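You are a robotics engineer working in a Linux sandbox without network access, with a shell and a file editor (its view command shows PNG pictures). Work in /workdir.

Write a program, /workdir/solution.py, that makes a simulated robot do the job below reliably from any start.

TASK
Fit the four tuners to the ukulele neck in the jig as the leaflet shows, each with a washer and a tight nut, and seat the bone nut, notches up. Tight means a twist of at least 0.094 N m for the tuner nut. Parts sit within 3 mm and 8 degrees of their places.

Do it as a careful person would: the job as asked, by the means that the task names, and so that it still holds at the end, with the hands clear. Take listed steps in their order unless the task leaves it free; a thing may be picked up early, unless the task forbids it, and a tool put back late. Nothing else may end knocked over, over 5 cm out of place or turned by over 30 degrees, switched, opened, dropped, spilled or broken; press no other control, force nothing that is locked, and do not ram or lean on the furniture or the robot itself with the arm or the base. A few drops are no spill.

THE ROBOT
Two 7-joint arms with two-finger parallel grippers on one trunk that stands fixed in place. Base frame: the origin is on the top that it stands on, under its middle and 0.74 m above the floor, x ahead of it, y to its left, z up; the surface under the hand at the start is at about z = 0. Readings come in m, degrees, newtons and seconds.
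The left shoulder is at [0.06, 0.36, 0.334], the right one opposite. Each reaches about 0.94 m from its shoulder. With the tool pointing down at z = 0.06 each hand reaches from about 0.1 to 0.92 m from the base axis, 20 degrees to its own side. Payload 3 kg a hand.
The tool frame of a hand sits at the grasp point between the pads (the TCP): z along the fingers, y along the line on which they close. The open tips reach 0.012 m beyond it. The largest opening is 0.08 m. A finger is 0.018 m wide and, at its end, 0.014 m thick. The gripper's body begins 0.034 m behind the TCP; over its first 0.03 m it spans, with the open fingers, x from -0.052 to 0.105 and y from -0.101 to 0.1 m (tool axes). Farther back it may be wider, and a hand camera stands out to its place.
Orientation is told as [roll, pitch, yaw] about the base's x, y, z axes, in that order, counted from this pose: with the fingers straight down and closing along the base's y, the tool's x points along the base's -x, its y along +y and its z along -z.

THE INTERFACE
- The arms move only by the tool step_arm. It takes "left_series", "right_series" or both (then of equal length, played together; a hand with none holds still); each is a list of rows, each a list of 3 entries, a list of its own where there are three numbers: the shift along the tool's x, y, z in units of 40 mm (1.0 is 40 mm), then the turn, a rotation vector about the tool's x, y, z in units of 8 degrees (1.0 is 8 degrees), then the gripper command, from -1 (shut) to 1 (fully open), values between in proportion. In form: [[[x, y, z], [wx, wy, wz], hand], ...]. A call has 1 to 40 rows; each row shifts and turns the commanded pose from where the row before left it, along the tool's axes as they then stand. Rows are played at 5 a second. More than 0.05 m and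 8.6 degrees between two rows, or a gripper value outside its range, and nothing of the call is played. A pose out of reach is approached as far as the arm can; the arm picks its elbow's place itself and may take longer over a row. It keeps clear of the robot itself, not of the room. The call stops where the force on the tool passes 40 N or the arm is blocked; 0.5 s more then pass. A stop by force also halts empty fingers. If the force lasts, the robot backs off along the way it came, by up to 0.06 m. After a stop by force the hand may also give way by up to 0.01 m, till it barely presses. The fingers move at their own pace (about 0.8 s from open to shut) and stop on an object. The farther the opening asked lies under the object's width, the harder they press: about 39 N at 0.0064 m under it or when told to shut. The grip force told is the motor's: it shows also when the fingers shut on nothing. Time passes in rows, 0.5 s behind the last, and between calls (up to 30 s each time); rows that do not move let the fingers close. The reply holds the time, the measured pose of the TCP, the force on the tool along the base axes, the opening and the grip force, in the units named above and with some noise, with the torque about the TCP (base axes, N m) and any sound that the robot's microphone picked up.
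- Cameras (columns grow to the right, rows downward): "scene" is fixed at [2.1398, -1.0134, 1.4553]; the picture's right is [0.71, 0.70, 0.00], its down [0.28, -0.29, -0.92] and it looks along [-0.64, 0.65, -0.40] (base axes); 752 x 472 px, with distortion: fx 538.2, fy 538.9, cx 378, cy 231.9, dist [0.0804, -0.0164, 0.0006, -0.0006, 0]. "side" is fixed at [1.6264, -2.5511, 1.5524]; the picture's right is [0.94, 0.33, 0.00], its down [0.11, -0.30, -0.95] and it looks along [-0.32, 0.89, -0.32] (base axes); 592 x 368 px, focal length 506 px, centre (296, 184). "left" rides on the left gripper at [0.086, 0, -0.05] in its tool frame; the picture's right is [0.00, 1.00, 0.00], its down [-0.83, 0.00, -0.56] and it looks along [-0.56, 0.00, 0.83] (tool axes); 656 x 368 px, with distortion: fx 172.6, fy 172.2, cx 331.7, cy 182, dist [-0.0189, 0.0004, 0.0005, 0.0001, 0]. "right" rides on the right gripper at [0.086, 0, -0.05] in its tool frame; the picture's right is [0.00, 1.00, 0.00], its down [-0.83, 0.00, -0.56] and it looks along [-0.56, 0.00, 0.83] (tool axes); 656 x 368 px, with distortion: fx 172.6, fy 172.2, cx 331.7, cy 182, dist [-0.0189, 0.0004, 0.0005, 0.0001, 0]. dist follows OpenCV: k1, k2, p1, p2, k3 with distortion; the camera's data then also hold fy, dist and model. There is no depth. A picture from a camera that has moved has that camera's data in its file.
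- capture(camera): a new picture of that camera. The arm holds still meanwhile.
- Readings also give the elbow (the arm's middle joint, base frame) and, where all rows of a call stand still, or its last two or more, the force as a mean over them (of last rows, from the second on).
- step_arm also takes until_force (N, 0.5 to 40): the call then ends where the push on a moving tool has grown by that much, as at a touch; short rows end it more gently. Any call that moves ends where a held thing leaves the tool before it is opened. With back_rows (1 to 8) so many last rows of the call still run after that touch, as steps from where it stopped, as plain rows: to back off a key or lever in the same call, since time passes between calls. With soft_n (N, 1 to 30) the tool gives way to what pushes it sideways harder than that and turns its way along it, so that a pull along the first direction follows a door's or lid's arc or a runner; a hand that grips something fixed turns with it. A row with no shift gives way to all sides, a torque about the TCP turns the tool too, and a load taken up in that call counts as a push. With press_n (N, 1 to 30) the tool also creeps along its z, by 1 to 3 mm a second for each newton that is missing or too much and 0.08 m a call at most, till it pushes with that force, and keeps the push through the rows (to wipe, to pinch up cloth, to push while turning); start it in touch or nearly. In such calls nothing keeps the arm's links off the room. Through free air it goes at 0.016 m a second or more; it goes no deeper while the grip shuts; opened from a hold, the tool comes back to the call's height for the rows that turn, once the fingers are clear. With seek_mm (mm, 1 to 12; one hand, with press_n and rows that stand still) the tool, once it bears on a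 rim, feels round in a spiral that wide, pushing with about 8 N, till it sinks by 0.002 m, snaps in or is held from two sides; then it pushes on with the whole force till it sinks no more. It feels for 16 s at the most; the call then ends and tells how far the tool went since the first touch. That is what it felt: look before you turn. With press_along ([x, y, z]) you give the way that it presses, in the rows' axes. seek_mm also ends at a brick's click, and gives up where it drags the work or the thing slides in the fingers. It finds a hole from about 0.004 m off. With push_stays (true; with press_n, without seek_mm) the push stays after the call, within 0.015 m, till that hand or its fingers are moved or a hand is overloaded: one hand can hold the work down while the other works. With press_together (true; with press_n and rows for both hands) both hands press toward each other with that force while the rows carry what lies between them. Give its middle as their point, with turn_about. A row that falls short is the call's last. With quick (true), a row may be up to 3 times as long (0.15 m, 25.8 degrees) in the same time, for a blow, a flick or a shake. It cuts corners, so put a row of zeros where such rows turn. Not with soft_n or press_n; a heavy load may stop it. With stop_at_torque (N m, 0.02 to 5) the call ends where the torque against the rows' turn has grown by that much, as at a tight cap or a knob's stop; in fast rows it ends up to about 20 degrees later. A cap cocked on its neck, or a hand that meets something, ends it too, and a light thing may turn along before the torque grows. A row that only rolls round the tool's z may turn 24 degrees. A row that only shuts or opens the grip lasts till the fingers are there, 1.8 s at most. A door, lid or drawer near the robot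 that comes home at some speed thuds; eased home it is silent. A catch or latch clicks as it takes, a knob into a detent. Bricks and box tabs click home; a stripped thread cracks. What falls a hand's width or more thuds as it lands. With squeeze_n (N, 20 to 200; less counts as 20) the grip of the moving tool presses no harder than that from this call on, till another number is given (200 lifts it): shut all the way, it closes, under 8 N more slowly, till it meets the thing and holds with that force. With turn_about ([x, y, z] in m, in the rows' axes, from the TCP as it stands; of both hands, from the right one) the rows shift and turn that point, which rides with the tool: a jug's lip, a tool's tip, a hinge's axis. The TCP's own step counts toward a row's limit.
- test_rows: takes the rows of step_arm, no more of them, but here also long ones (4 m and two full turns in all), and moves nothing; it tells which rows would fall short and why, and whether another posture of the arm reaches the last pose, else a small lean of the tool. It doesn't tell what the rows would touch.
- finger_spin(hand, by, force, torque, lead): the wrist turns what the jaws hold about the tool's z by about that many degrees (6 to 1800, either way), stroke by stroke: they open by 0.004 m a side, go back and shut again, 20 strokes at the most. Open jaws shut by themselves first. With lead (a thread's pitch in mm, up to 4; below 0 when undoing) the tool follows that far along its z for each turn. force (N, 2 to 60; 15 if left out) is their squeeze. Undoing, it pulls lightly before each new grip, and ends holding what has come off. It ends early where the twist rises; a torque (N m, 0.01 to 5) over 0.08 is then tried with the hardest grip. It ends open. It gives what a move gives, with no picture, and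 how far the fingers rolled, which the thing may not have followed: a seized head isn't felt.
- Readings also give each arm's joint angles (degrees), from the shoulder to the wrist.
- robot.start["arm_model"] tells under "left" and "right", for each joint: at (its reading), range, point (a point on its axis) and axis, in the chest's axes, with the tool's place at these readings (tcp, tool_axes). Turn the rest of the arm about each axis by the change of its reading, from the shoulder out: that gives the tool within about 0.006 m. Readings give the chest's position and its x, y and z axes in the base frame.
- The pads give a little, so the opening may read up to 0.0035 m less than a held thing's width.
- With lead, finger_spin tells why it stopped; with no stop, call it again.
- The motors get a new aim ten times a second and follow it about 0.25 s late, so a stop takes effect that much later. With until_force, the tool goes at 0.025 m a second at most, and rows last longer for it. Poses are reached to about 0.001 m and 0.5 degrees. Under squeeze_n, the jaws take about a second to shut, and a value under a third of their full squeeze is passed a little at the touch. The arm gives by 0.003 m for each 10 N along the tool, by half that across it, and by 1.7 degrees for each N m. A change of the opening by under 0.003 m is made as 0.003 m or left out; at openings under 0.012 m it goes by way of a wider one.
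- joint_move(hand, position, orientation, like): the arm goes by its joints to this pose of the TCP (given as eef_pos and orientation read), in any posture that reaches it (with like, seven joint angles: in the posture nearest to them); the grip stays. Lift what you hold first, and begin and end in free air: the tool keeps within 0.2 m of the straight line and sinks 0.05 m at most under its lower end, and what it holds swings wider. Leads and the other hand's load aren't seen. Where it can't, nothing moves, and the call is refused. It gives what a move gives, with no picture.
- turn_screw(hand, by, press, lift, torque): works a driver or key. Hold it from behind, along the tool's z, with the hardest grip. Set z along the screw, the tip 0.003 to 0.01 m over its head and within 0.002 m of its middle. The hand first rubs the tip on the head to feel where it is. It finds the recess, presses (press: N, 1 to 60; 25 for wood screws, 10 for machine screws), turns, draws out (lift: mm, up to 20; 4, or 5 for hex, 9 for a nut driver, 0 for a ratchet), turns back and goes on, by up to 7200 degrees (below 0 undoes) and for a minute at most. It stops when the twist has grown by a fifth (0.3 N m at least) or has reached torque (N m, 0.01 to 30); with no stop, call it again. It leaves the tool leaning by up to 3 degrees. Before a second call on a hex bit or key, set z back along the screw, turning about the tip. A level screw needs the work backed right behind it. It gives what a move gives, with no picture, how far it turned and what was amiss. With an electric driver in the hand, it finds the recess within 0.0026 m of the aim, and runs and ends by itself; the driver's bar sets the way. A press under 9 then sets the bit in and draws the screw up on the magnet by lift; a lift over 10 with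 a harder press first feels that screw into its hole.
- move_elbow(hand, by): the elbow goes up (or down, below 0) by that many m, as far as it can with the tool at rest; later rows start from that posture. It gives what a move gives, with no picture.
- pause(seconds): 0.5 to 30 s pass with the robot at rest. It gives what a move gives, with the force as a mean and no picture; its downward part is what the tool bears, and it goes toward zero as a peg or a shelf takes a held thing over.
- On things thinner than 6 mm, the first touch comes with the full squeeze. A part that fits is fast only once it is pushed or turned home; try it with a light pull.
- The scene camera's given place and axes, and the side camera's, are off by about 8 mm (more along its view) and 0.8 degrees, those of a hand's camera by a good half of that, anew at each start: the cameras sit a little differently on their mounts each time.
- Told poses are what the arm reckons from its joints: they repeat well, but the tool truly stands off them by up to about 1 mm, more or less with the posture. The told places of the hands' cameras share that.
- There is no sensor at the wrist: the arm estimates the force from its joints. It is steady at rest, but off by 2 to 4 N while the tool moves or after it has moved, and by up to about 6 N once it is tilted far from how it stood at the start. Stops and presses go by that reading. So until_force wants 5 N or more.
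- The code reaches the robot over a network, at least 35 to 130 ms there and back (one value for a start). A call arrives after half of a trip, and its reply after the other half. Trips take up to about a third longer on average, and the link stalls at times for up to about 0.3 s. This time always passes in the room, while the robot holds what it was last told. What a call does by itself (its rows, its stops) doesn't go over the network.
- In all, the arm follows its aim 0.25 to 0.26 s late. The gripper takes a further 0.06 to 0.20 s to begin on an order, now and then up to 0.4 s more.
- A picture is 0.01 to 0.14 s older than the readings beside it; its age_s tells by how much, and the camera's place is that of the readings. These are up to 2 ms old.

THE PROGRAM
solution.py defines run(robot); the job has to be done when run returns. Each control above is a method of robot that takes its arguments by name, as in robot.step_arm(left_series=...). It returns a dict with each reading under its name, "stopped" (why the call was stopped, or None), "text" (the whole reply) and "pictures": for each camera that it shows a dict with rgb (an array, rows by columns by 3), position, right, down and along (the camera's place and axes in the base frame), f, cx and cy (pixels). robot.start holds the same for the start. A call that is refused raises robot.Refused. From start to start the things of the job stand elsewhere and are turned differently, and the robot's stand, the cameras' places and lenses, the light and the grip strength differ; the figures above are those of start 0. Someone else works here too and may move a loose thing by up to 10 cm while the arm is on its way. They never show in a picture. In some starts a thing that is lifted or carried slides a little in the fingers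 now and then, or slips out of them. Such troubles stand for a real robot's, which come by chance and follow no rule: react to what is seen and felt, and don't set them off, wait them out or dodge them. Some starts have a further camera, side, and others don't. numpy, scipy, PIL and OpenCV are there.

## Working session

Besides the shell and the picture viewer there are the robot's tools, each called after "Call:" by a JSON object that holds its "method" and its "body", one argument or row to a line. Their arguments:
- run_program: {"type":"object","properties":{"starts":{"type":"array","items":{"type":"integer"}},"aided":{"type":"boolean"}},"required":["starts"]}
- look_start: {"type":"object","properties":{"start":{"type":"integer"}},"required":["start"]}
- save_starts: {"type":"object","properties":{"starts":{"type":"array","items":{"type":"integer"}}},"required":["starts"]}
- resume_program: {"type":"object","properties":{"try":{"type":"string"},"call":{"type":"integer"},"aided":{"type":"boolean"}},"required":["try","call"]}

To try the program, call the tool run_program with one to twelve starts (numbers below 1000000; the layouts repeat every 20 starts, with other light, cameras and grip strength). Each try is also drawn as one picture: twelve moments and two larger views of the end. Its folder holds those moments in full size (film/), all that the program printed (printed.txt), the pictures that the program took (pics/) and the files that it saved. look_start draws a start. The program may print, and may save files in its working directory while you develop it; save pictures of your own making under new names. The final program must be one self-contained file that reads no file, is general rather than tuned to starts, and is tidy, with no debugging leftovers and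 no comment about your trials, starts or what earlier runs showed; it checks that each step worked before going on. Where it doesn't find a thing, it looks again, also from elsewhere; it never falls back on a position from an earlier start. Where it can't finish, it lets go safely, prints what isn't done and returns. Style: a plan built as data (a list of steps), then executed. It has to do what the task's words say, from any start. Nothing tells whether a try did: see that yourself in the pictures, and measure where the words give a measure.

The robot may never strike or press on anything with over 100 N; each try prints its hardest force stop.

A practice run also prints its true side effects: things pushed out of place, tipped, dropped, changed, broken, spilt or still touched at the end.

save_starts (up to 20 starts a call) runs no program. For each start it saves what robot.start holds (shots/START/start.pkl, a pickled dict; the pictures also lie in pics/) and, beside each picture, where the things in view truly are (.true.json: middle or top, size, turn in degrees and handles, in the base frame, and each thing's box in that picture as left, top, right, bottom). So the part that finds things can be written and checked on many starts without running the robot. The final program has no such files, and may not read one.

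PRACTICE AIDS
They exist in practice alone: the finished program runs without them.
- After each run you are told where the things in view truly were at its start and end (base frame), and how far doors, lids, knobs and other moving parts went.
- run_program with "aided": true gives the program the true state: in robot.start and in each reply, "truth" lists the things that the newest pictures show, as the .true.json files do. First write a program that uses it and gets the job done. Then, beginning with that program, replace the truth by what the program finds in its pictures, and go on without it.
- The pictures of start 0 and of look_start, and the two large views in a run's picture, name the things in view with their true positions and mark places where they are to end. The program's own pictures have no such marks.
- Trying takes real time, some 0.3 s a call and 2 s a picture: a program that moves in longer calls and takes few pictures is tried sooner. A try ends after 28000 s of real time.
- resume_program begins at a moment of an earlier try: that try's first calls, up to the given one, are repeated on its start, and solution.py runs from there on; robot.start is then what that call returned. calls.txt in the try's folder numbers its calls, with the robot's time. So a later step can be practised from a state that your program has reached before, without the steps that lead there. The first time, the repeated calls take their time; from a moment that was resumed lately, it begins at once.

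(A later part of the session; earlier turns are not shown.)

```bash
cd /workdir; ls; cat build.sh dev.sh; wc -l src/*; cat src/90_job*
```

```text
backup
build.sh
data
dev
dev.sh
pics
runs
shots
solution.py
src
start0
v
#!/bin/bash
cd /workdir; cat src/*.py "$@" > solution.py; python3 -m py_compile solution.py && wc -l solution.py; rm -rf __pycache__
#!/bin/bash
cd /workdir; ./build.sh dev/dbg.py dev/trace.py
   129 src/10_geometry.py
   248 src/20_shapes.py
   267 src/30_vision.py
   293 src/40_find.py
   152 src/50_arm.py
   126 src/60_bench.py
   328 src/70_stock.py
   376 src/80_handling.py
   249 src/90_job.py
  2168 total
# ---------------------------------------------------------------- the job

NUT_TORQUE = 0.16  # N m, well over what counts as tight
THREAD_PITCH = 1.0
THREAD_LENGTH = POCKET_FLOOR + BUSH_TOP - HEAD_TOP - WASHER_HEIGHT  # above the washer

PRESSES = {WASHER_KIND: (12.5, 6), BONE_KIND: (0, 14)}  # opening of the jaws and force


class Job(Handler):
    """The steps of the leaflet."""

    def fit_part(self, kind, count):
        """Fit small parts of a kind till this many are in place."""
        for _ in range(3 + count - len(self.fitted(kind))):
            if len(self.fitted(kind)) >= count:
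                return
            part = self.locate(kind)
            arm, seat = self.arms_for(part.centre)[0], self.seat_near(part)
            try:
                if kind is NUT_KIND and seat is not None and tilt(part.pose) < 20:
                    self.finish_nut(arm, part, seat)
                elif self.seat_of(part) is not None:
                    part.seat = self.seat_of(part)
                elif kind is WASHER_KIND and seat is not None:
                    self.settle(arm, part, seat)
                else:
                    self.bring_home(part)
            finally:
                part.snags += part.seat is None
        if len(self.fitted(kind)) < count:
            raise Trouble(f"the {kind.name} could not be set up for fitting")

    def bring_home(self, part):
        taken = self.take_to_fit(part)
        if taken is None:
            return self.rearrange(part)
        arm, grasp, seat = taken
        self.insert(arm, seat, grasp.lowest)
        if part.kind is NUT_KIND:
            return self.tighten(arm, part, seat, grasp, THREAD_LENGTH)
        self.let_go(arm)
        self.settle(arm, part, seat)

    def settle(self, arm, part, seat):
        """Press a washer or the bone nut home with the fingertips, and look whether the part sits in its seat."""
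        part.put(self.jig.pose @ seat)
        if part.kind in PRESSES:
            arm.asked_opening, force = PRESSES[part.kind]
            top = tool_down((*part.pose[:2, 3], part.high[2] + FINGERTIP), tool_yaw(arm.aim))
            self.travel(arm, raised(top, 22))
            arm.grip(arm.asked_opening)
            arm.feel(raised(top, -3), 2, force)
            arm.move(raised(top, 25), stride=8)
        part.seat = self.seat_of(part) if self.inspect(arm, part) else None
        if part.seat is None:
            raise Trouble(f"the {part.kind.name} is not seen in its place")
        self.move_jig(self.jig.pose)

    def finish_nut(self, arm, nut, seat):
        """Tighten a nut that is already on its post."""
        height = np.clip(nut.pose[2, 3] - seat[2, 3], 0, THREAD_LENGTH)
        nut.put(shift(*apply(self.jig.pose @ seat, height * Z)) @ turn(Z, bearing(nut.pose[:3, 0])))
        grasp = min((grasp for grasp in RECIPES[NUT].grasps if grasp.lowest is not None),
                    key=lambda grasp: arm.strain(nut.pose @ grasp.pose))
        if not self.reach_round(arm, nut, grasp, grasp.width + RELEASE):
            raise Stuck("the nut on the post cannot be reached")
        self.tighten(arm, nut, seat, grasp, height)

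    def tighten(self, arm, nut, seat, grasp, height):
        """Run a nut down from a height over its seat till the twist has twice risen to the torque."""
        lowest = apply(self.jig.pose @ seat, grasp.pose[:3, 3])
        arm.load, arm.held_width, stops = None, grasp.width, 0
        while stops < 2 and height > -6:
            arm.read(self.robot.finger_spin(hand=arm.name, by=720, force=15, torque=NUT_TORQUE, lead=THREAD_PITCH))
            arm.forget_aim()
            arm.asked_opening, twisted = arm.opening, "twist" in (arm.reply["stopped"] or "")
            stops += twisted
            height -= THREAD_PITCH * (arm.reply["fingers rolled"] if twisted else 720) / 360
            arm.move(shift(*lowest + max(0, height) * Z - arm.aim[:3, 3]) @ arm.aim)  # the strokes let the hand drift
        self.let_go(arm)
        nut.put(raised(self.jig.pose @ seat, max(0, height)))
        if stops < 2 or height > 2.5:
            raise Trouble("the nut does not get tight on its washer")
        nut.seat = seat

    def make_room(self):
        """Move away the parts that the hand could not get at with the neck in the jig."""
        lying = self.neck.pose
        for kind in (NUT_KIND, BONE_KIND):
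            self.find_missing(kind)
        for part in self.loose(NUT_KIND) + self.loose(BONE_KIND):
            self.neck.put(self.jig.pose)
            near = NECK.distance(apply(inverse(self.jig.pose), [part.centre + 50 * Z]))[0] < 80
            hemmed_in = near and not self.can_take(part)
            self.neck.put(lying)
            if hemmed_in and part in self.things and self.can_take(part) and part.snags + self.mirages_at(part.centre) < 2:
                part.snags += 1
                if self.inspect(self.call_on(self.arms_for(part.centre)[0]), part):
                    self.rearrange(part)

    def check_tuners(self, views, least):
        """Tell whether all tuners are seen in their pockets; those that are not count as loose again."""
        for tuner in self.fitted(TUNER_KIND):
            if match(tuner.shape, tuner.pose, views, self.screens(tuner.centre, tuner)) < least:
                tuner.seat = None
        return len(self.fitted(TUNER_KIND)) == TUNER_KIND.count

    def fit_neck(self):
        """Put the neck over the posts; it goes to its rest first if it lies badly or a tuner is out."""
        for _ in range(5):
            covering = flat_distance(apply(self.neck.pose, HEAD_MIDDLE), apply(self.jig.pose, HEAD_MIDDLE)) < 70
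            if not covering:
                self.check_tuners(self.measure_jig(self.call_on(self.right), 90), 0.4)
                self.fit_part(TUNER_KIND, TUNER_KIND.count)
            views = self.measure_neck()
            if covering and is_at_jig_height(self.neck.pose, 2.2):
                self.neck.seat = SEATS[NECK][0]
                self.move_jig(levelled(self.neck.pose))
                self.refit_jig(views)
            ready = not covering or self.check_tuners(views, 0.25)
            if ready and self.neck.seat is not None:
                return
            self.move_neck(ready)
        raise Trouble("the neck is not seen to lie in the jig")

    def move_neck(self, into_jig):
        """Move the neck into the jig if that is wanted and can be done, or else onto its rest."""
        self.neck.seat = None
        try:
            taken = into_jig and self.take_to_fit(self.neck)
            if taken:
                return self.lower_neck(*taken)
            self.rearrange(self.neck)
        finally:
            self.neck.snags += 1
        if tilt(self.neck.pose) > 10:  # it rolls on when it is let go
            self.find_fixtures()

    def lower_neck(self, arm, grasp, seat):
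        """Lower the neck with the left hand while the right one watches."""
        recipe = RECIPES[NECK]
        self.travel(arm, self.over(arm, seat, self.lift(arm) - 18))
        self.travel(arm, self.over(arm, seat, recipe.hover + 4))
        self.watch_neck(self.looks(self.right, apply(self.neck.pose, HEAD_MIDDLE), [(60, 0)], 95, 90))
        for height in (recipe.hover, recipe.hover - 3, 25, 14, 5):
            arm.move(self.over(arm, seat, height), stride=2, until_force=recipe.force)
            self.watch_neck([self.right.look()])
        arm.feel(self.over(arm, seat, grasp.lowest), 2, recipe.force)
        if self.height_over(arm, seat) > 12:
            raise Trouble("the neck does not go down over the posts")
        self.let_go(arm)

    def watch_neck(self, views):
        """Measure how the neck lies in the left hand."""
        frame = self.neck.pose @ shift(*HEAD_MIDDLE)
        pose = fit(NECK, self.neck.pose, views, (3, 3, 3, 1, 1, 0.5), COARSE, frame=frame)
        if match(NECK, pose, views, self.fitted(TUNER_KIND)) < 0.28:
            raise Trouble("the neck's head is not seen where it should be")
        self.left.hold = inverse(self.left.pose) @ pose
        self.neck.put(pose)

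    def clear_hands(self, unwind=False):
        self.park(self.left, unwind)
        self.park(self.right, unwind)

    def handle_slip(self, arm):
        """Open jaws that have shut on nothing or may have caught the work; else the part has only turned in them."""
        part, between_jaws = arm.load, Thing(finger_shape(0), arm.pose)
        if part.kind:
            self.note_loss(part, arm)
        if arm.opening < 0.35 or any(between_jaws.clearance(thing) < 1 for thing in self.things if thing is not part):
            arm.release()
            if part.kind:
                self.things.remove(part)

    def recover(self):
        """After a trouble: back away from the work, and put down what is still held."""
        reply, loads = self.robot.pause(seconds=1), [self.left.load, self.right.load]
        for arm in (self.left, self.right):
            arm.read(reply)
            arm.forget_aim()
            if arm.has_slipped:
                self.handle_slip(arm)
            if arm.pose[2, 3] < 130:
                arm.move(drawn_back(arm.aim, 45), stride=8, until_force=15)
        for arm in (self.left, self.right):
            if arm.load:
                self.set_aside(self.call_on(arm))
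        if self.neck and self.neck in loads:
            self.find_fixtures()


@dataclass(frozen=True)
class Step:
    name: str
    action: object
    arguments: tuple = ()


def one_by_one(kind, name):
    return [Step(f"{name} {count}", Job.fit_part, (kind, count)) for count in range(1, kind.count + 1)]


PLAN = [
    Step("find the jig and the neck", Job.find_fixtures),
    Step("calibrate the left camera", Job.calibrate, ("left",)),
    Step("find the small parts", Job.survey, (SURVEY_CENTRES[1], KINDS[1:])),
    Step("calibrate the right camera", Job.calibrate, ("right",)),
    Step("find the tuners", Job.survey, (SURVEY_CENTRES[0], KINDS[:1])),
    *one_by_one(TUNER_KIND, "put in tuner"),
    Step("make room for the neck", Job.make_room),
    Step("lower the neck over the posts", Job.fit_neck),
    *one_by_one(WASHER_KIND, "put on washer"),
    *one_by_one(NUT_KIND, "screw on and tighten nut"),
    Step("seat the bone nut", Job.fit_part, (BONE_KIND, 1)),
    Step("move the hands clear", Job.clear_hands)]
SWINGS = (0, 45, -45, 90, -90, 20, 0, -20, 65, -65)  # one for each try of a step
FIT_ERRORS = (ValueError, IndexError, cv2.error)  # raised where pictures leave nothing to fit to


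def carry_out(job, step):
    """Try a step till it works; tells whether it did."""
    trouble = None
    for job.swing in SWINGS:
        try:
            if trouble:
                job.recover()
            if isinstance(trouble, Stuck):
                job.clear_hands(unwind=True)
            if isinstance(trouble, Astray):
                job.find_fixtures()
            step.action(job, *step.arguments)
            return True
        except (Trouble, job.robot.Refused, *FIT_ERRORS) as error:
            print(f"{step.name}: {error}")
            trouble = error
    return False


def run(robot):
    job = Job(robot)
    for number, step in enumerate(PLAN):
        if not carry_out(job, step):
            print("Not done:", "; ".join(step.name for step in PLAN[number:-1]))
            carry_out(job, Step("let go", Job.recover))
            carry_out(job, PLAN[-1])
            return
    print("The tuners, washers, nuts and the bone nut are fitted.")
```

```bash
cd /workdir; ls runs | tail -15
```

```text
043_start128
043_start136
043_start137
044_start118
044_start120
044_start136
044_start141
044_start142
044_start144
044_start148
044_start149
044_start151
044_start154
044_start156
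044_start157
```

```bash
cd /workdir; cat src/50_arm.py src/60_bench.py; cat dev/trace.py
```

```text
# ---------------------------------------------------------------- an arm

WIDEST = 80  # opening of the jaws
RELEASE = 9  # how much wider than a part the jaws open to let go


class Arm:
    """One arm, its gripper and its camera."""

    def __init__(self, robot, name):
        self.robot, self.name = robot, name
        self.side = 1 if name == "left" else -1
        self.shoulder = np.add(robot.start["arm_model"][name]["point"][0], robot.start["chest position"]) * 1000
        self.load, self.hold, self.held_width = None, np.eye(4), 0.0  # what it carries, and how
        self.read(robot.start)
        self.home, self.easy_joints = tool_down((480, 520 * self.side, 260), -45 * self.side), self.joints
        self.aim, self.aim_doubt, self.asked_opening = self.pose, 0.3, self.opening
        picture = robot.start["pictures"][name]
        camera = shift(*np.array(picture["position"]) * 1000)
        axes = np.stack([picture["right"], picture["down"], picture["along"]], 1)
        camera[:3, :3] = Rotation.from_matrix(axes).as_matrix()
        self.mount = self.told_mount = inverse(self.pose) @ camera

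    def read(self, reply):
        self.reply = reply
        self.pose = shift(*np.array(reply[self.name + "_eef_pos"]) * 1000)
        angles = reply[self.name + "_orientation"]
        self.pose[:3, :3] = Rotation.from_euler("xyz", angles, degrees=True).as_matrix()
        self.pose = self.pose @ FINGERS_DOWN
        self.opening, self.joints = reply[self.name + "_width"] * 1000, list(reply[self.name + "_joint angles"])
        if self.load:
            self.load.put(self.pose @ self.hold)

    @property
    def flipped(self):
        """Whether the wrist has turned over, which cuts the arm's reach."""
        return abs(self.joints[4]) > 100

    def holds(self, width):
        return width - 3.5 < self.opening < width + 2.5

    @property
    def has_slipped(self):
        """Whether the load has turned in the jaws or has left them."""
        return self.load is not None and not self.holds(self.held_width)

    def row(self, motion=np.eye(4)):
        return [(motion[:3, 3] / 40).tolist(), (turn_vector(motion) / 8).tolist(),
                float(np.clip(self.asked_opening / 40 - 1, -1, 1))]

    def rows_through(self, poses, stride, swing):
        way = [self.aim, *between([self.aim, *poses], stride, swing)]
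        return [self.row(inverse(start) @ end) for start, end in zip(way, way[1:])]

    def play(self, rows, **options):
        """Play rows; tells whether all of them were played."""
        for first in range(0, len(rows), 40):
            self.read(self.robot.step_arm(**{self.name + "_series": rows[first:first + 40]}, **options))
            if self.reply["stopped"] or any("out of reach" in key for key in self.reply):
                return False
        return True

    def move(self, *poses, stride=35.0, swing=8.0, **options):
        """Go through the poses in straight lines; tells whether nothing stopped the move."""
        whole = self.play(self.rows_through(poses, stride, swing) + [self.row()] * 2, **options)
        self.aim_doubt += 0.03 + (gap(self.aim, poses[-1])[0] / 250) ** 2
        self.aim = poses[-1]
        distance, angle = gap(self.aim, self.pose)
        if not whole or distance > 1.5 + 4 * ("until_force" in options):
            self.forget_aim()
        elif distance < 1.5:  # readings scatter about the commanded pose, so they are averaged
            share = self.aim_doubt / (self.aim_doubt + 1)
            self.aim, self.aim_doubt = blend(self.aim, self.pose, share), share
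        return whole and distance < 12 and angle < 4

    def feel(self, pose, stride, force):
        """Move towards a pose till something is in the way; a touch counts when it is felt twice."""
        for _ in range(4):
            before = self.pose
            if self.move(pose, stride=stride, until_force=force) or self.has_slipped or gap(before, self.pose)[0] < 1.2:
                return

    def forget_aim(self):
        self.aim, self.aim_doubt = self.pose, 1.0

    def can_follow(self, poses):
        rows = self.rows_through(poses, 400, 45)[:40]
        return not any("fall short" in key for key in self.robot.test_rows(**{self.name + "_series": rows}))

    def unwind(self):
        """Rise and go home by the joints, into a posture like that at the start."""
        self.move(shift(40, 0, max(0, 220 - self.aim[2, 3])) @ self.aim, until_force=20)
        self.read(self.robot.joint_move(hand=self.name, position=(self.home[:3, 3] / 1000).tolist(),
                                        orientation=[0, 0, tool_yaw(self.home)], like=self.easy_joints))
        self.forget_aim()

    def grip(self, opening, squeeze=200):
        self.asked_opening = opening
        self.play([self.row()], squeeze_n=squeeze)

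    def release(self):
        self.load = None
        self.grip(max(self.held_width, self.opening) + RELEASE)

    def centre_jaws(self, pose):
        """Nudge the jaws till their middle is that of a tool pose."""
        for _ in range(3):
            miss = (inverse(self.pose) @ pose)[1, 3]
            if abs(miss) > 0.25:
                self.move(self.aim @ shift(0, 0.8 * miss, 0))

    def look(self):
        return View(self.robot.capture(camera=self.name)["pictures"][self.name], self)

    def viewpoint(self, eye, yaw, pitch=0.0):
        """The tool pose that has the camera at the eye; pitch turns its view downward."""
        return shift(*eye) @ turn(Z, yaw) @ turn(Y, pitch) @ FINGERS_DOWN @ shift(*-self.mount[:3, 3])

    def wrist(self, pose):
        """Where the forearm ends at a tool pose, and the angle of the last joint there."""
        inward = apply(inverse(pose), self.shoulder + 100 * Z) * (1, 1, 0)
        return apply(pose, 88 * unit(inward) - 207 * Z), wrap(self.side * bearing(inward) + 45) - 45

    def reaches(self, pose, spare=10.0, nearest=195.0):
        """Whether the elbow and the last joint, with degrees to spare, allow a tool pose."""
        wrist, roll = self.wrist(pose)
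        return nearest < np.linalg.norm(wrist - self.shoulder) < 690 and abs(roll + 45) < 164 - spare

    def strain(self, pose):
        """A cost that grows towards the ends of the ranges of the elbow and the last joint."""
        wrist, roll = self.wrist(pose)
        return 20 * ((roll + 45) / 164) ** 4 + 2 * max(0, 220 - np.linalg.norm(wrist - self.shoulder))

    def forearm(self, pose):
        """The forearm at a tool pose, with the elbow up."""
        wrist = self.wrist(pose)[0]
        span = np.linalg.norm(self.shoulder - wrist)
        rise = np.arccos(np.clip((span ** 2 + 393 ** 2 - 327 ** 2) / (2 * span * 393), -1, 1))
        slope = np.degrees(np.arcsin((self.shoulder - wrist)[2] / span) + rise)
        return Thing(FOREARM, shift(*wrist) @ turn(Z, bearing(self.shoulder - wrist)) @ turn(Y, 90 - slope))

    def sweep(self, start, end):
        """Poses from start to end that turn the hand the way that the last joint allows."""
        about_this = (self.side * (self.wrist(end)[1] - self.wrist(start)[1])
                      + wrap(bearing(end[:3, 3] - self.shoulder) - bearing(start[:3, 3] - self.shoulder)))
        whole = about_this + wrap(tool_yaw(end) - tool_yaw(start) - about_this)
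        unturned = about(end[:3, 3], turn(Z, -whole)) @ end
        count = int(max(1, np.ceil(abs(whole) / 24)))
        way = [blend(start, unturned, (i + 1) / count) for i in range(count)]
        return [about(pose[:3, 3], turn(Z, whole * (i + 1) / count)) @ pose for i, pose in enumerate(way)]


# ---------------------------------------------------------------- the bench: free ways and looks

DETOURS = [(0, 0, 1)] + [(ahead, outward, first_rise)  # how a way leaves its ends; the share that it rises first
                         for ahead, outward in ((60, 0), (40, 70), (130, 0)) for first_rise in (1, 0.4, 0)]
AROUND = [(20, 55), (85, 0), (20, -55), (0, 0), (85, 65), (85, -65), (140, 0)]  # camera behind and aside of a point


class Bench:
    """What stands where, and moving the arms among it."""

    def __init__(self, robot):
        self.robot = robot
        self.left, self.right = Arm(robot, "left"), Arm(robot, "right")
        self.things = []
        self.swing = 0.0  # added to the yaw of all looks, so that a second look differs from the first

    def other(self, arm):
        return self.right if arm is self.left else self.left

    def room(self, arm, pose, opening=None, ignore=None):
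        """The least gap around an arm at a tool pose: as things are now, or planned with an opening."""
        moving = [Thing(finger_shape(round(opening or max(arm.opening, arm.asked_opening))), pose),
                  Thing(HAND, pose), arm.forearm(pose)]
        standing = [thing for thing in self.things if thing not in (ignore, arm.load)]
        if not opening:
            other = self.other(arm)
            standing += [Thing(HAND, other.pose), Thing(finger_shape(round(other.opening)), other.pose)]
            moving += [Thing(arm.load.shape, pose @ arm.hold)] if arm.load else []
        return min([part.low[2] for part in moving] + [part.clearance(thing) for part in moving for thing in standing])

    def route(self, arm, end):
        """A way to a pose that is free and within reach: straight, or else over and round things."""
        ends = arm.aim, end
        tight = [(pose[:3, 3], self.room(arm, pose) - 1) for pose in ends]

        def free(pose):
            needed = min([9.0] + [room + 0.2 * np.linalg.norm(pose[:3, 3] - place) for place, room in tight])
            at_an_end = any(np.linalg.norm(pose[:3, 3] - place) < 40 for place, _ in tight)
            return (at_an_end or arm.reaches(pose, 0)) and self.room(arm, pose) >= needed

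        def free_way(way):
            poses = list(between(way, 12, 7))
            return all(map(free, poses[::4])) and all(map(free, poses))

        @lru_cache
        def leg(which, height, detour):
            (ahead, outward, first_rise), pose = DETOURS[detour], ends[which]
            rise = max(0, height - pose[2, 3])
            way = [pose] + [raised(pose, first_rise * rise)] * 2 + [shift(ahead, outward * arm.side, rise) @ pose]
            return way if free_way(way) else None

        options = [(0, 0, 0)] + sorted(
            itertools.product((50, 90, 130, 170, 215), *[range(len(DETOURS))] * 2),
            key=lambda option: option[0] + sum(np.hypot(*DETOURS[detour][:2]) for detour in option[1:]))
        refusals = 0
        for height, leaving, arriving in options:
            out, back = leg(0, height, leaving), leg(1, height, arriving)
            middle = out and back and arm.sweep(out[-1], back[-1])
            if middle and free_way(out[-1:] + middle):
                way = out[1:] + middle + back[-2::-1] if height else middle
                if arm.can_follow(way):
                    return way
                refusals += 1
                if refusals > 12:
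                    break
        return None

    def travel(self, arm, end):
        way = self.route(arm, end)
        if way is None:
            raise Stuck(f"no free way for the {arm.name} arm")
        self.follow(arm, way)

    def follow(self, arm, way):
        if not arm.move(*way):
            raise Trouble(f"the {arm.name} arm was stopped on its way")

    def park(self, arm, unwind=False):
        """Bring an arm home, by its joints if its posture is in the way."""
        at_home = np.linalg.norm((arm.aim - arm.home)[:3, 3]) < 20
        way = not (at_home or arm.flipped) and self.route(arm, arm.home)
        if way:
            self.follow(arm, way)
        if unwind or arm.flipped or not (way or at_home):
            arm.unwind()

    def arms_for(self, place):
        return sorted((self.left, self.right), key=lambda arm: np.linalg.norm(arm.shoulder - place))

    def call_on(self, arm):
        """Clear the bench for an arm."""
        self.park(self.other(arm))
        if arm.flipped:
            self.park(arm)
        return arm

    def tip_out(self, arm, place):
        """Tilt a hand over a place, so that a small part that rides on its fingers slides off."""
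        upright = tool_down(place + 50 * Z, self.swing - 45 * arm.side)
        self.travel(self.call_on(arm), upright)
        for pose in (upright @ turn(Y, 55), upright):
            self.travel(arm, pose)

    def looks(self, arm, target, offsets, height=120, yaw=None, count=None):
        """Pictures of a point from camera places (behind, aside) of it, at a yaw that is free."""
        yaw = (tool_yaw(arm.aim) if yaw is None else yaw) + self.swing
        count = count or len(offsets)
        options = itertools.product((0, 20, 35), (0, 35, 70), np.arange(-165, 181, 15))
        for pitch, higher, swing in sorted(options, key=lambda o: 5 * o[0] + 3 * o[1] + abs(o[2])):
            poses = [arm.viewpoint(target + (height + higher + 1.2 * pitch) * Z - behind * level(yaw + swing)
                                   + aside * level(yaw + swing + 90), yaw + swing, pitch)
                     for behind, aside in offsets]
            poses = [pose for pose in poses if arm.reaches(pose, 20, 215) and self.room(arm, pose) > 9][:count]
            way = len(poses) == count and self.route(arm, poses[0])
            if way:
                self.follow(arm, way)
                views = [arm.look()]
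                for pose in poses[1:]:
                    way = self.route(arm, pose)
                    if way:
                        self.follow(arm, way)
                        views.append(arm.look())
                return views
        raise Stuck("no free place to look from")



import functools, io, os, traceback
LOG=open('log.txt','w',buffering=1); CLOG=open('moves.txt','w',buffering=1); TRUTH={}; SHOT=[0]; CALLS=[0]
def log(*a): print(*a,file=LOG)
def f1(v): return '('+' '.join('%.1f'%x for x in np.ravel(v))+')'
def name_of(t): return t.kind.name if t.kind else 'neck'
def terr(t):
    key={'tuner':'ukulele tuner','nut':'tuner nut','bone nut':'bone','washer':'washer','neck':'ukulele neck'}[name_of(t)]
    c=[np.array(x['centre'])*1000 for x in TRUTH.get('now',[]) if key in x['name']]
    return '' if not c else ' true%+.1f'%min(np.linalg.norm(x-t.centre) for x in c)
def show(j,t): L=inverse(j.jig.pose)@t.pose; return f"{name_of(t)}{'-' if t.shape is TUNERS[-1] else ''} {f1(L[:3,3])} y{bearing(L[:3,0]):.0f} t{tilt(L):.0f} s{t.score:.2f}{terr(t)}"
NAMED={}
for _k,_v in list(globals().items()):
    if isinstance(_v,(Shape,Kind)) or _k in ("Job","Arm","Thing"): NAMED[_k]=_v
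NAMED.update(T1=TUNERS[1],T2=TUNERS[-1])
class _P(pickle.Pickler):
    def persistent_id(self,o):
        if o is ROBOT[0]: return 'robot'
        for k,v in NAMED.items():
            if o is v: return k
class _U(pickle.Unpickler):
    def persistent_load(self,k): return ROBOT[0] if k=='robot' else NAMED[k]
ROBOT=[None]
def stash(j,name,**extra):
    r=[a.reply for a in (j.left,j.right)]; j.left.reply=j.right.reply=None
    _P(open(name+'.pkl','wb')).dump(dict(job=j,**extra)); j.left.reply,j.right.reply=r
def unstash(f): return _U(open(f,'rb')).load()
def vmeta(V): return [dict(n=v.n,name=v.arm.name,tool=v.tool,opening=v.op) for v in V]
def hook(cls,name):
    def deco(f):
        old=getattr(cls,name)
        def new(*a,**k): return f(old,*a,**k)
        setattr(cls,name,new)
        for s in PLAN:
            if s.action is old: object.__setattr__(s,'action',new)
    return deco
class Spy:
    def __init__(s,r): s.r=r; s.start=r.start; s.Refused=r.Refused
    def __getattr__(s,n):
        def call(**k):
            CALLS[0]+=1; out=getattr(s.r,n)(**k)
            if n not in('capture','test_rows'):
                h=k.get('hand') or ('left' if 'left_series' in k else 'right')
                print(CALLS[0],n,h,len(k.get(h+'_series',[])),{a:b for a,b in k.items() if 'series' not in a and a!='hand'} or '',f1(np.array(out[h+'_eef_pos'])*1000),f1(out[h+'_orientation']),'F',f1(out[h+'_contact_force']),'w%.1f'%(out[h+'_width']*1000),'j',f1(out[h+'_joint angles']),(out.get('stopped') or '')[:90],file=CLOG)
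            elif n=='capture': print(CALLS[0],'capture',SHOT[0]+1,k['camera'],file=CLOG)
            if n=='capture': SHOT[0]+=1; TRUTH['now']=out.get('truth',[])
            if out.get('stopped') and 'until_force' not in k and n!='finger_spin' or any('out of reach' in x for x in out): log('   STOP',CALLS[0],n,(out.get('stopped') or 'out of reach')[:110])
            for x in out:
                if 'sound' in x or 'heard' in x: log('   SOUND',CALLS[0],out[x])
            if n=='joint_move': log('   JOINT',CALLS[0],out[k['hand']+'_joint angles'],out.get('stopped'))
            if n=='finger_spin': log('   spin',out.get('fingers rolled'),f1(np.array(out[k['hand']+'_eef_pos'])*1000),(out.get('stopped') or '')[:50])
            return out
        return call
@hook(Arm,'look')
def _(old,a): v=old(a); v.n=SHOT[0]; v.op=a.opening; LASTV.append(v); del LASTV[:-6]; return v
LASTV=[]
def snap(j,tag,V,**extra): stash(j,f'k{V[-1].n:03d}_{tag}',views=vmeta(V),truth=TRUTH.get('now'),**extra)
@hook(Job,'find_fixtures')
def _(old,j):
    old(j); V=LASTV[-3:]; log(' fixtures jig',desc(j.jig.pose),'%.2f'%match(JIG,j.jig.pose,V,[j.neck]),show(j,j.neck),'%.2f'%match(NECK,j.neck.pose,V),'leaf',f1(j.leaflet.pose[:2,3]),'%.2f'%match(LEAFLET,j.leaflet.pose,V))
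@hook(Job,'calibrate')
def _(old,j,n): old(j,n); log(' cal',n,desc(j.jig.pose),'%.2f'%match(JIG,j.jig.pose,LASTV[-5:],[j.neck]))
@hook(Job,'notice')
def _(old,j,kind,V,c):
    snap(j,'notice',V); b=list(j.things); H=old(j,kind,V,c)
    for t in j.things:
        if t not in b: log('  noticed',V[-1].n,show(j,t))
    return H
@hook(Job,'follow_up')
def _(old,j,H):
    for t in [t for t in H if j.is_new(t)][:3]: log('  hunch',show(j,t))
    old(j,H)
@hook(Job,'forget')
def _(old,j,t): log('  forget',show(j,t)); old(j,t)
@hook(Job,'search_head')
def _(old,j,k): log(' search head'); old(j,k)
@hook(Job,'measure_neck')
def _(old,j):
    b=j.neck.pose
    try: return old(j)
    finally: V=LASTV[-5:]; snap(j,'mneck',V); L=inverse(j.jig.pose)@j.neck.pose; log('  neck at',V[-1].n,f1(apply(L,HEAD_MIDDLE)-HEAD_MIDDLE),f1(turn_vector(L)),'corr',f1(apply(j.neck.pose,HEAD_MIDDLE)-apply(b,HEAD_MIDDLE)),'m%.2f'%match(NECK,j.neck.pose,V,j.things[4:]))
@hook(Job,'survey')
def _(old,j,c,k): log(' survey',f1(c)); old(j,c,k)
@hook(Job,'second_look')
def _(old,j,p,V):
    snap(j,'look%d'%j.things.index(p),V); f=old(j,p,V); log('  look',V[-1].n,show(j,f),'moved %.1f'%np.linalg.norm(f.centre-p.centre)); return f
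@hook(Job,'check_still_there')
def _(old,j,p,v):
    snap(j,'still%d'%j.things.index(p),[v]); h=j.screens(p.centre,p); q=fit(p.shape,p.pose,[v],FLAT,COARSE[2:],h); a,b=support(p.shape,q,[v],h); log('  hover',v.n,'m%.2f w%.0f'%(a/b,b),f1(apply(q,p.shape.centre)-p.centre)); old(j,p,v)
@hook(Job,'take')
def _(old,j,a,p,g,o):
    q=p.pose@g.pose; r=old(j,a,p,g,o); log('  take',a.name,name_of(p),r,'tilt %.0f yaw %.0f open+%.0f cost %.0f'%(hand_tilt(q),tool_yaw(q),o-g.width,g.cost),'w%.1f'%a.opening,'miss',f1((a.hold-g.hold)[:3,3]) if r else ''); return r
@hook(Job,'set_aside')
def _(old,j,a): p=a.load; old(j,a); log('  set aside',show(j,p))
@hook(Job,'refit_jig')
def _(old,j,V):
    b=j.jig.pose; snap(j,'jig',V); r=old(j,V)
    n=j.jig.pose; d=apply(n,HEAD_MIDDLE)-apply(b,HEAD_MIDDLE); log('  jig',V[-1].n,len(V),r,f1(d[:2]),'m%.2f'%match(JIG if j.neck.seat is None else NECK,n,V,j.things[4:])); return r
def toff(a):
    t=a.load; key={'tuner':'ukulele tuner','nut':'tuner nut','bone nut':'bone','washer':'washer','neck':'ukulele neck'}[name_of(t)]
    c=[np.array(x['centre'])*1000 for x in TRUTH.get('now',[]) if key in x['name']]
    return None if not c else (min(c,key=lambda x:np.linalg.norm(x-t.centre))-t.centre)@a.pose[:3,:3]
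@hook(Job,'check_hold')
def _(old,j,a,v):
    p=a.load; b=a.hold; o=toff(a); snap(j,'hold',[v],off=o); m=match(p.shape,p.pose,[v]); old(j,a,v)
    if a.hold is not b or o is not None and np.abs(o).max()>1.6: log('  hold',v.n,'m%.2f w%.1f'%(m,a.opening),'true',o is not None and f1(o),'' if a.hold is b else 'CHANGED '+f1(apply(a.hold,p.shape.centre)-apply(b,p.shape.centre))+f1(turn_vector(a.hold@inverse(b))))
@hook(Job,'insert')
def _(old,j,a,seat,low):
    m=Arm.feel
    def feel(s,*p): m(s,*p); log('   tap',f1((s.pose-j.over(s,seat,0))[:3,3]))
    Arm.feel=feel
    try: old(j,a,seat,low)
    finally: Arm.feel=m
@hook(Job,'check_tuners')
def _(old,j,V,least):
    log('  tuners',V[-1].n,' '.join('%.2f'%match(t.shape,t.pose,V,j.screens(t.centre,t)) for t in j.fitted(TUNER_KIND))); return old(j,V,least)
@hook(Job,'watch_neck')
def _(old,j,V):
    snap(j,'neck',V); b=j.neck.pose; old(j,V); L=inverse(j.jig.pose)@j.neck.pose; log('  watch',V[-1].n,'head',f1(apply(L,HEAD_MIDDLE)-HEAD_MIDDLE),f1(turn_vector(L)),'corr',f1(apply(j.neck.pose,HEAD_MIDDLE)-apply(b,HEAD_MIDDLE)),'m%.2f'%match(NECK,j.neck.pose,V))
_carry,_run=carry_out,run
def carry_out(j,step):
    n=PLAN.index(step) if step in PLAN else 99; stash(j,'step%02d'%n); log(f'== {n} {step.name} call {CALLS[0]} real {_time.time()-T0:.0f}'); return _carry(j,step)
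_print=print
def print(*a,**k):
    _print(*a,**k)
    if 'file' not in k: _print('!!',CALLS[0],*a,file=LOG)
def run(robot):
    global T0; T0=_time.time(); ROBOT[0]=robot=Spy(robot)
    try:
        if robot.start.get('pictures') and not robot.start.get('time_s'): return _run(robot)
        f,n=open('/workdir/dev/resume.txt').read().split(); j=unstash(f'/workdir/runs/{f}/step{int(n):02d}.pkl')['job']
        reply=robot.pause(seconds=.5)
        for a in (j.left,j.right):
            a.load=None; a.read(reply); a.forget_aim(); a.asked_opening=a.opening; a.told_mount=a.mount
        if os.path.exists('/workdir/dev/resume_extra.py'): exec(open('/workdir/dev/resume_extra.py').read())
        for step in PLAN[int(n):]:
            if not carry_out(j,step): break
    except Exception: log(traceback.format_exc()); raise
    finally: log('end real %.0f calls %d'%(_time.time()-T0,CALLS[0]))
_print2=print
def print(*a,**k):
    import sys
    e=sys.exc_info()[1]
    if 'file' not in k and isinstance(e,FIT_ERRORS): log(traceback.format_exc())
    _print2(*a,**k)
```

```bash
cd /workdir; for r in runs/044_*; do echo -n "$r: "; grep '   spin' $r/log.txt | awk '{t=($0 ~ /twist/)?"T":""; printf "%s%s ", int($2), t}' | sed 's/720 720 720/3x/g'; echo; done; grep finger_spin runs/044_start154/moves.txt | tail -12 | cut -c1-330; grep -i "finger_spin" runs/044_start154/calls.txt | tail -3 | cut -c1-400
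```

```text
runs/044_start118: 3x 12T 145T 3x 196T 478T 3x 18T 64T 3x 17T 2T 
runs/044_start120: 3x 17T 64T 3x 17T 62T 3x 18T 120T 3x 18T 62T 
runs/044_start136: 3x 17T 2T 3x 12T 2T 3x 18T 2T 3x 12T 2T 
runs/044_start141: 3x 12T 2T 3x 12T 720 305 356T 3x 12T 2T 3x 18T 2T 
runs/044_start142: 3x 12T 2T 3x 18T 2T 3x 17T 2T 3x 17T 2T 
runs/044_start144: 3x 18T 2T 3x 17T 2T 3x 18T 2T 3x 17T 2T 
runs/044_start148: 690 650 540 286T 60T 3x 18T 2T 3x 12T 2T 3x 27T 2T 
runs/044_start149: 3x 18T 2T 3x 11T 2T 3x 17T 2T 3x 12T 2T 
runs/044_start151: 3x 12T 2T 3x 17T 2T 3x 18T 2T 3x 17T 1T 
runs/044_start154: 3x 256T 309T 3x 540 21T 189T 3x 720 128T 720 477T 3x 186T 3x 253T 652 350T 
runs/044_start156: 3x 12T 2T 3x 17T 404T 720 720 673T 165T 3x 128T 60T 
runs/044_start157: 3x 12T 2T 3x 18T 2T 3x 11T 2T 3x 17T 2T 
697 finger_spin left 0 {'by': 720, 'force': 15, 'torque': 0.16, 'lead': 1.0} (404.2 -116.7 89.4) (0.9 1.3 -127.2) F (0.4 -1.2 -0.6) w22.0 j (25.5 32.0 28.6 118.0 -28.4 36.0 -53.5) 
699 finger_spin left 0 {'by': 720, 'force': 15, 'torque': 0.16, 'lead': 1.0} (403.7 -116.0 86.4) (0.2 1.5 174.8) F (1.3 0.5 1.7) w22.3 j (15.4 36.1 38.8 117.7 -38.6 37.9 -105.1) the twist at the wrist rose to the torque asked for
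735 finger_spin left 0 {'by': 720, 'force': 15, 'torque': 0.16, 'lead': 1.0} (442.5 -115.6 91.6) (0.1 -0.4 89.1) F (1.2 -2.1 2.3) w21.5 j (3.5 46.4 51.1 110.3 -49.0 48.7 -189.4) 
737 finger_spin left 0 {'by': 720, 'force': 15, 'torque': 0.16, 'lead': 1.0} (442.5 -116.8 89.1) (-0.1 0.1 88.8) F (0.5 0.2 0.9) w21.5 j (3.4 46.9 51.2 110.3 -49.9 48.1 -189.2) 
739 finger_spin left 0 {'by': 720, 'force': 15, 'torque': 0.16, 'lead': 1.0} (442.0 -116.5 87.4) (-0.2 0.0 88.7) F (0.6 -0.1 1.2) w21.5 j (3.3 47.1 51.2 110.3 -50.3 48.1 -189.1) 
741 finger_spin left 0 {'by': 720, 'force': 15, 'torque': 0.16, 'lead': 1.0} (442.3 -116.0 88.0) (-0.1 0.7 -122.2) F (1.5 -0.5 -0.2) w21.2 j (25.0 34.9 26.9 112.5 -25.6 38.7 -54.0) the twist at the wrist rose to the torque asked for
743 finger_spin left 0 {'by': 720, 'force': 15, 'torque': 0.16, 'lead': 1.0} (441.6 -116.2 89.0) (0.3 0.6 -122.3) F (-0.8 0.9 1.3) w21.5 j (25.0 34.7 26.8 112.8 -25.7 38.2 -54.0) 
745 finger_spin left 0 {'by': 720, 'force': 15, 'torque': 0.16, 'lead': 1.0} (441.5 -115.7 88.3) (0.0 0.9 -124.1) F (-0.1 0.8 0.7) w21.5 j (24.7 34.9 27.2 112.6 -26.2 38.7 -55.4) 
747 finger_spin left 0 {'by': 720, 'force': 15, 'torque': 0.16, 'lead': 1.0} (441.4 -116.3 88.8) (-0.6 0.1 -124.0) F (0.6 0.1 0.5) w21.5 j (24.3 35.1 27.7 112.3 -25.1 39.1 -56.4) 
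770 finger_spin right 0 {'by': 720, 'force': 15, 'torque': 0.16, 'lead': 1.0} (441.4 -116.4 86.3) (0.0 0.3 44.7) F (-1.9 1.6 1.3) w21.2 j (-9.9 17.4 38.1 144.9 -27.2 23.9 7.4) the twist at the wrist rose to the torque asked for
772 finger_spin right 0 {'by': 720, 'force': 15, 'torque': 0.16, 'lead': 1.0} (441.4 -116.4 86.2) (-0.4 -0.1 -71.3) F (-0.5 2.6 0.4) w22.9 j (30.9 13.1 1.5 146.0 -1.1 21.4 104.6) 
774 finger_spin right 0 {'by': 720, 'force': 15, 'torque': 0.16, 'lead': 1.0} (439.9 -116.0 87.0) (-0.1 -0.5 173.8) F (-0.3 1.7 1.2) w22.3 j (18.9 13.2 12.5 146.2 -6.8 21.4 -136.4) the twist at the wrist rose to the torque asked for
770 2108.7 s finger_spin
772 2175.4 s finger_spin
774 2231.9 s finger_spin
```

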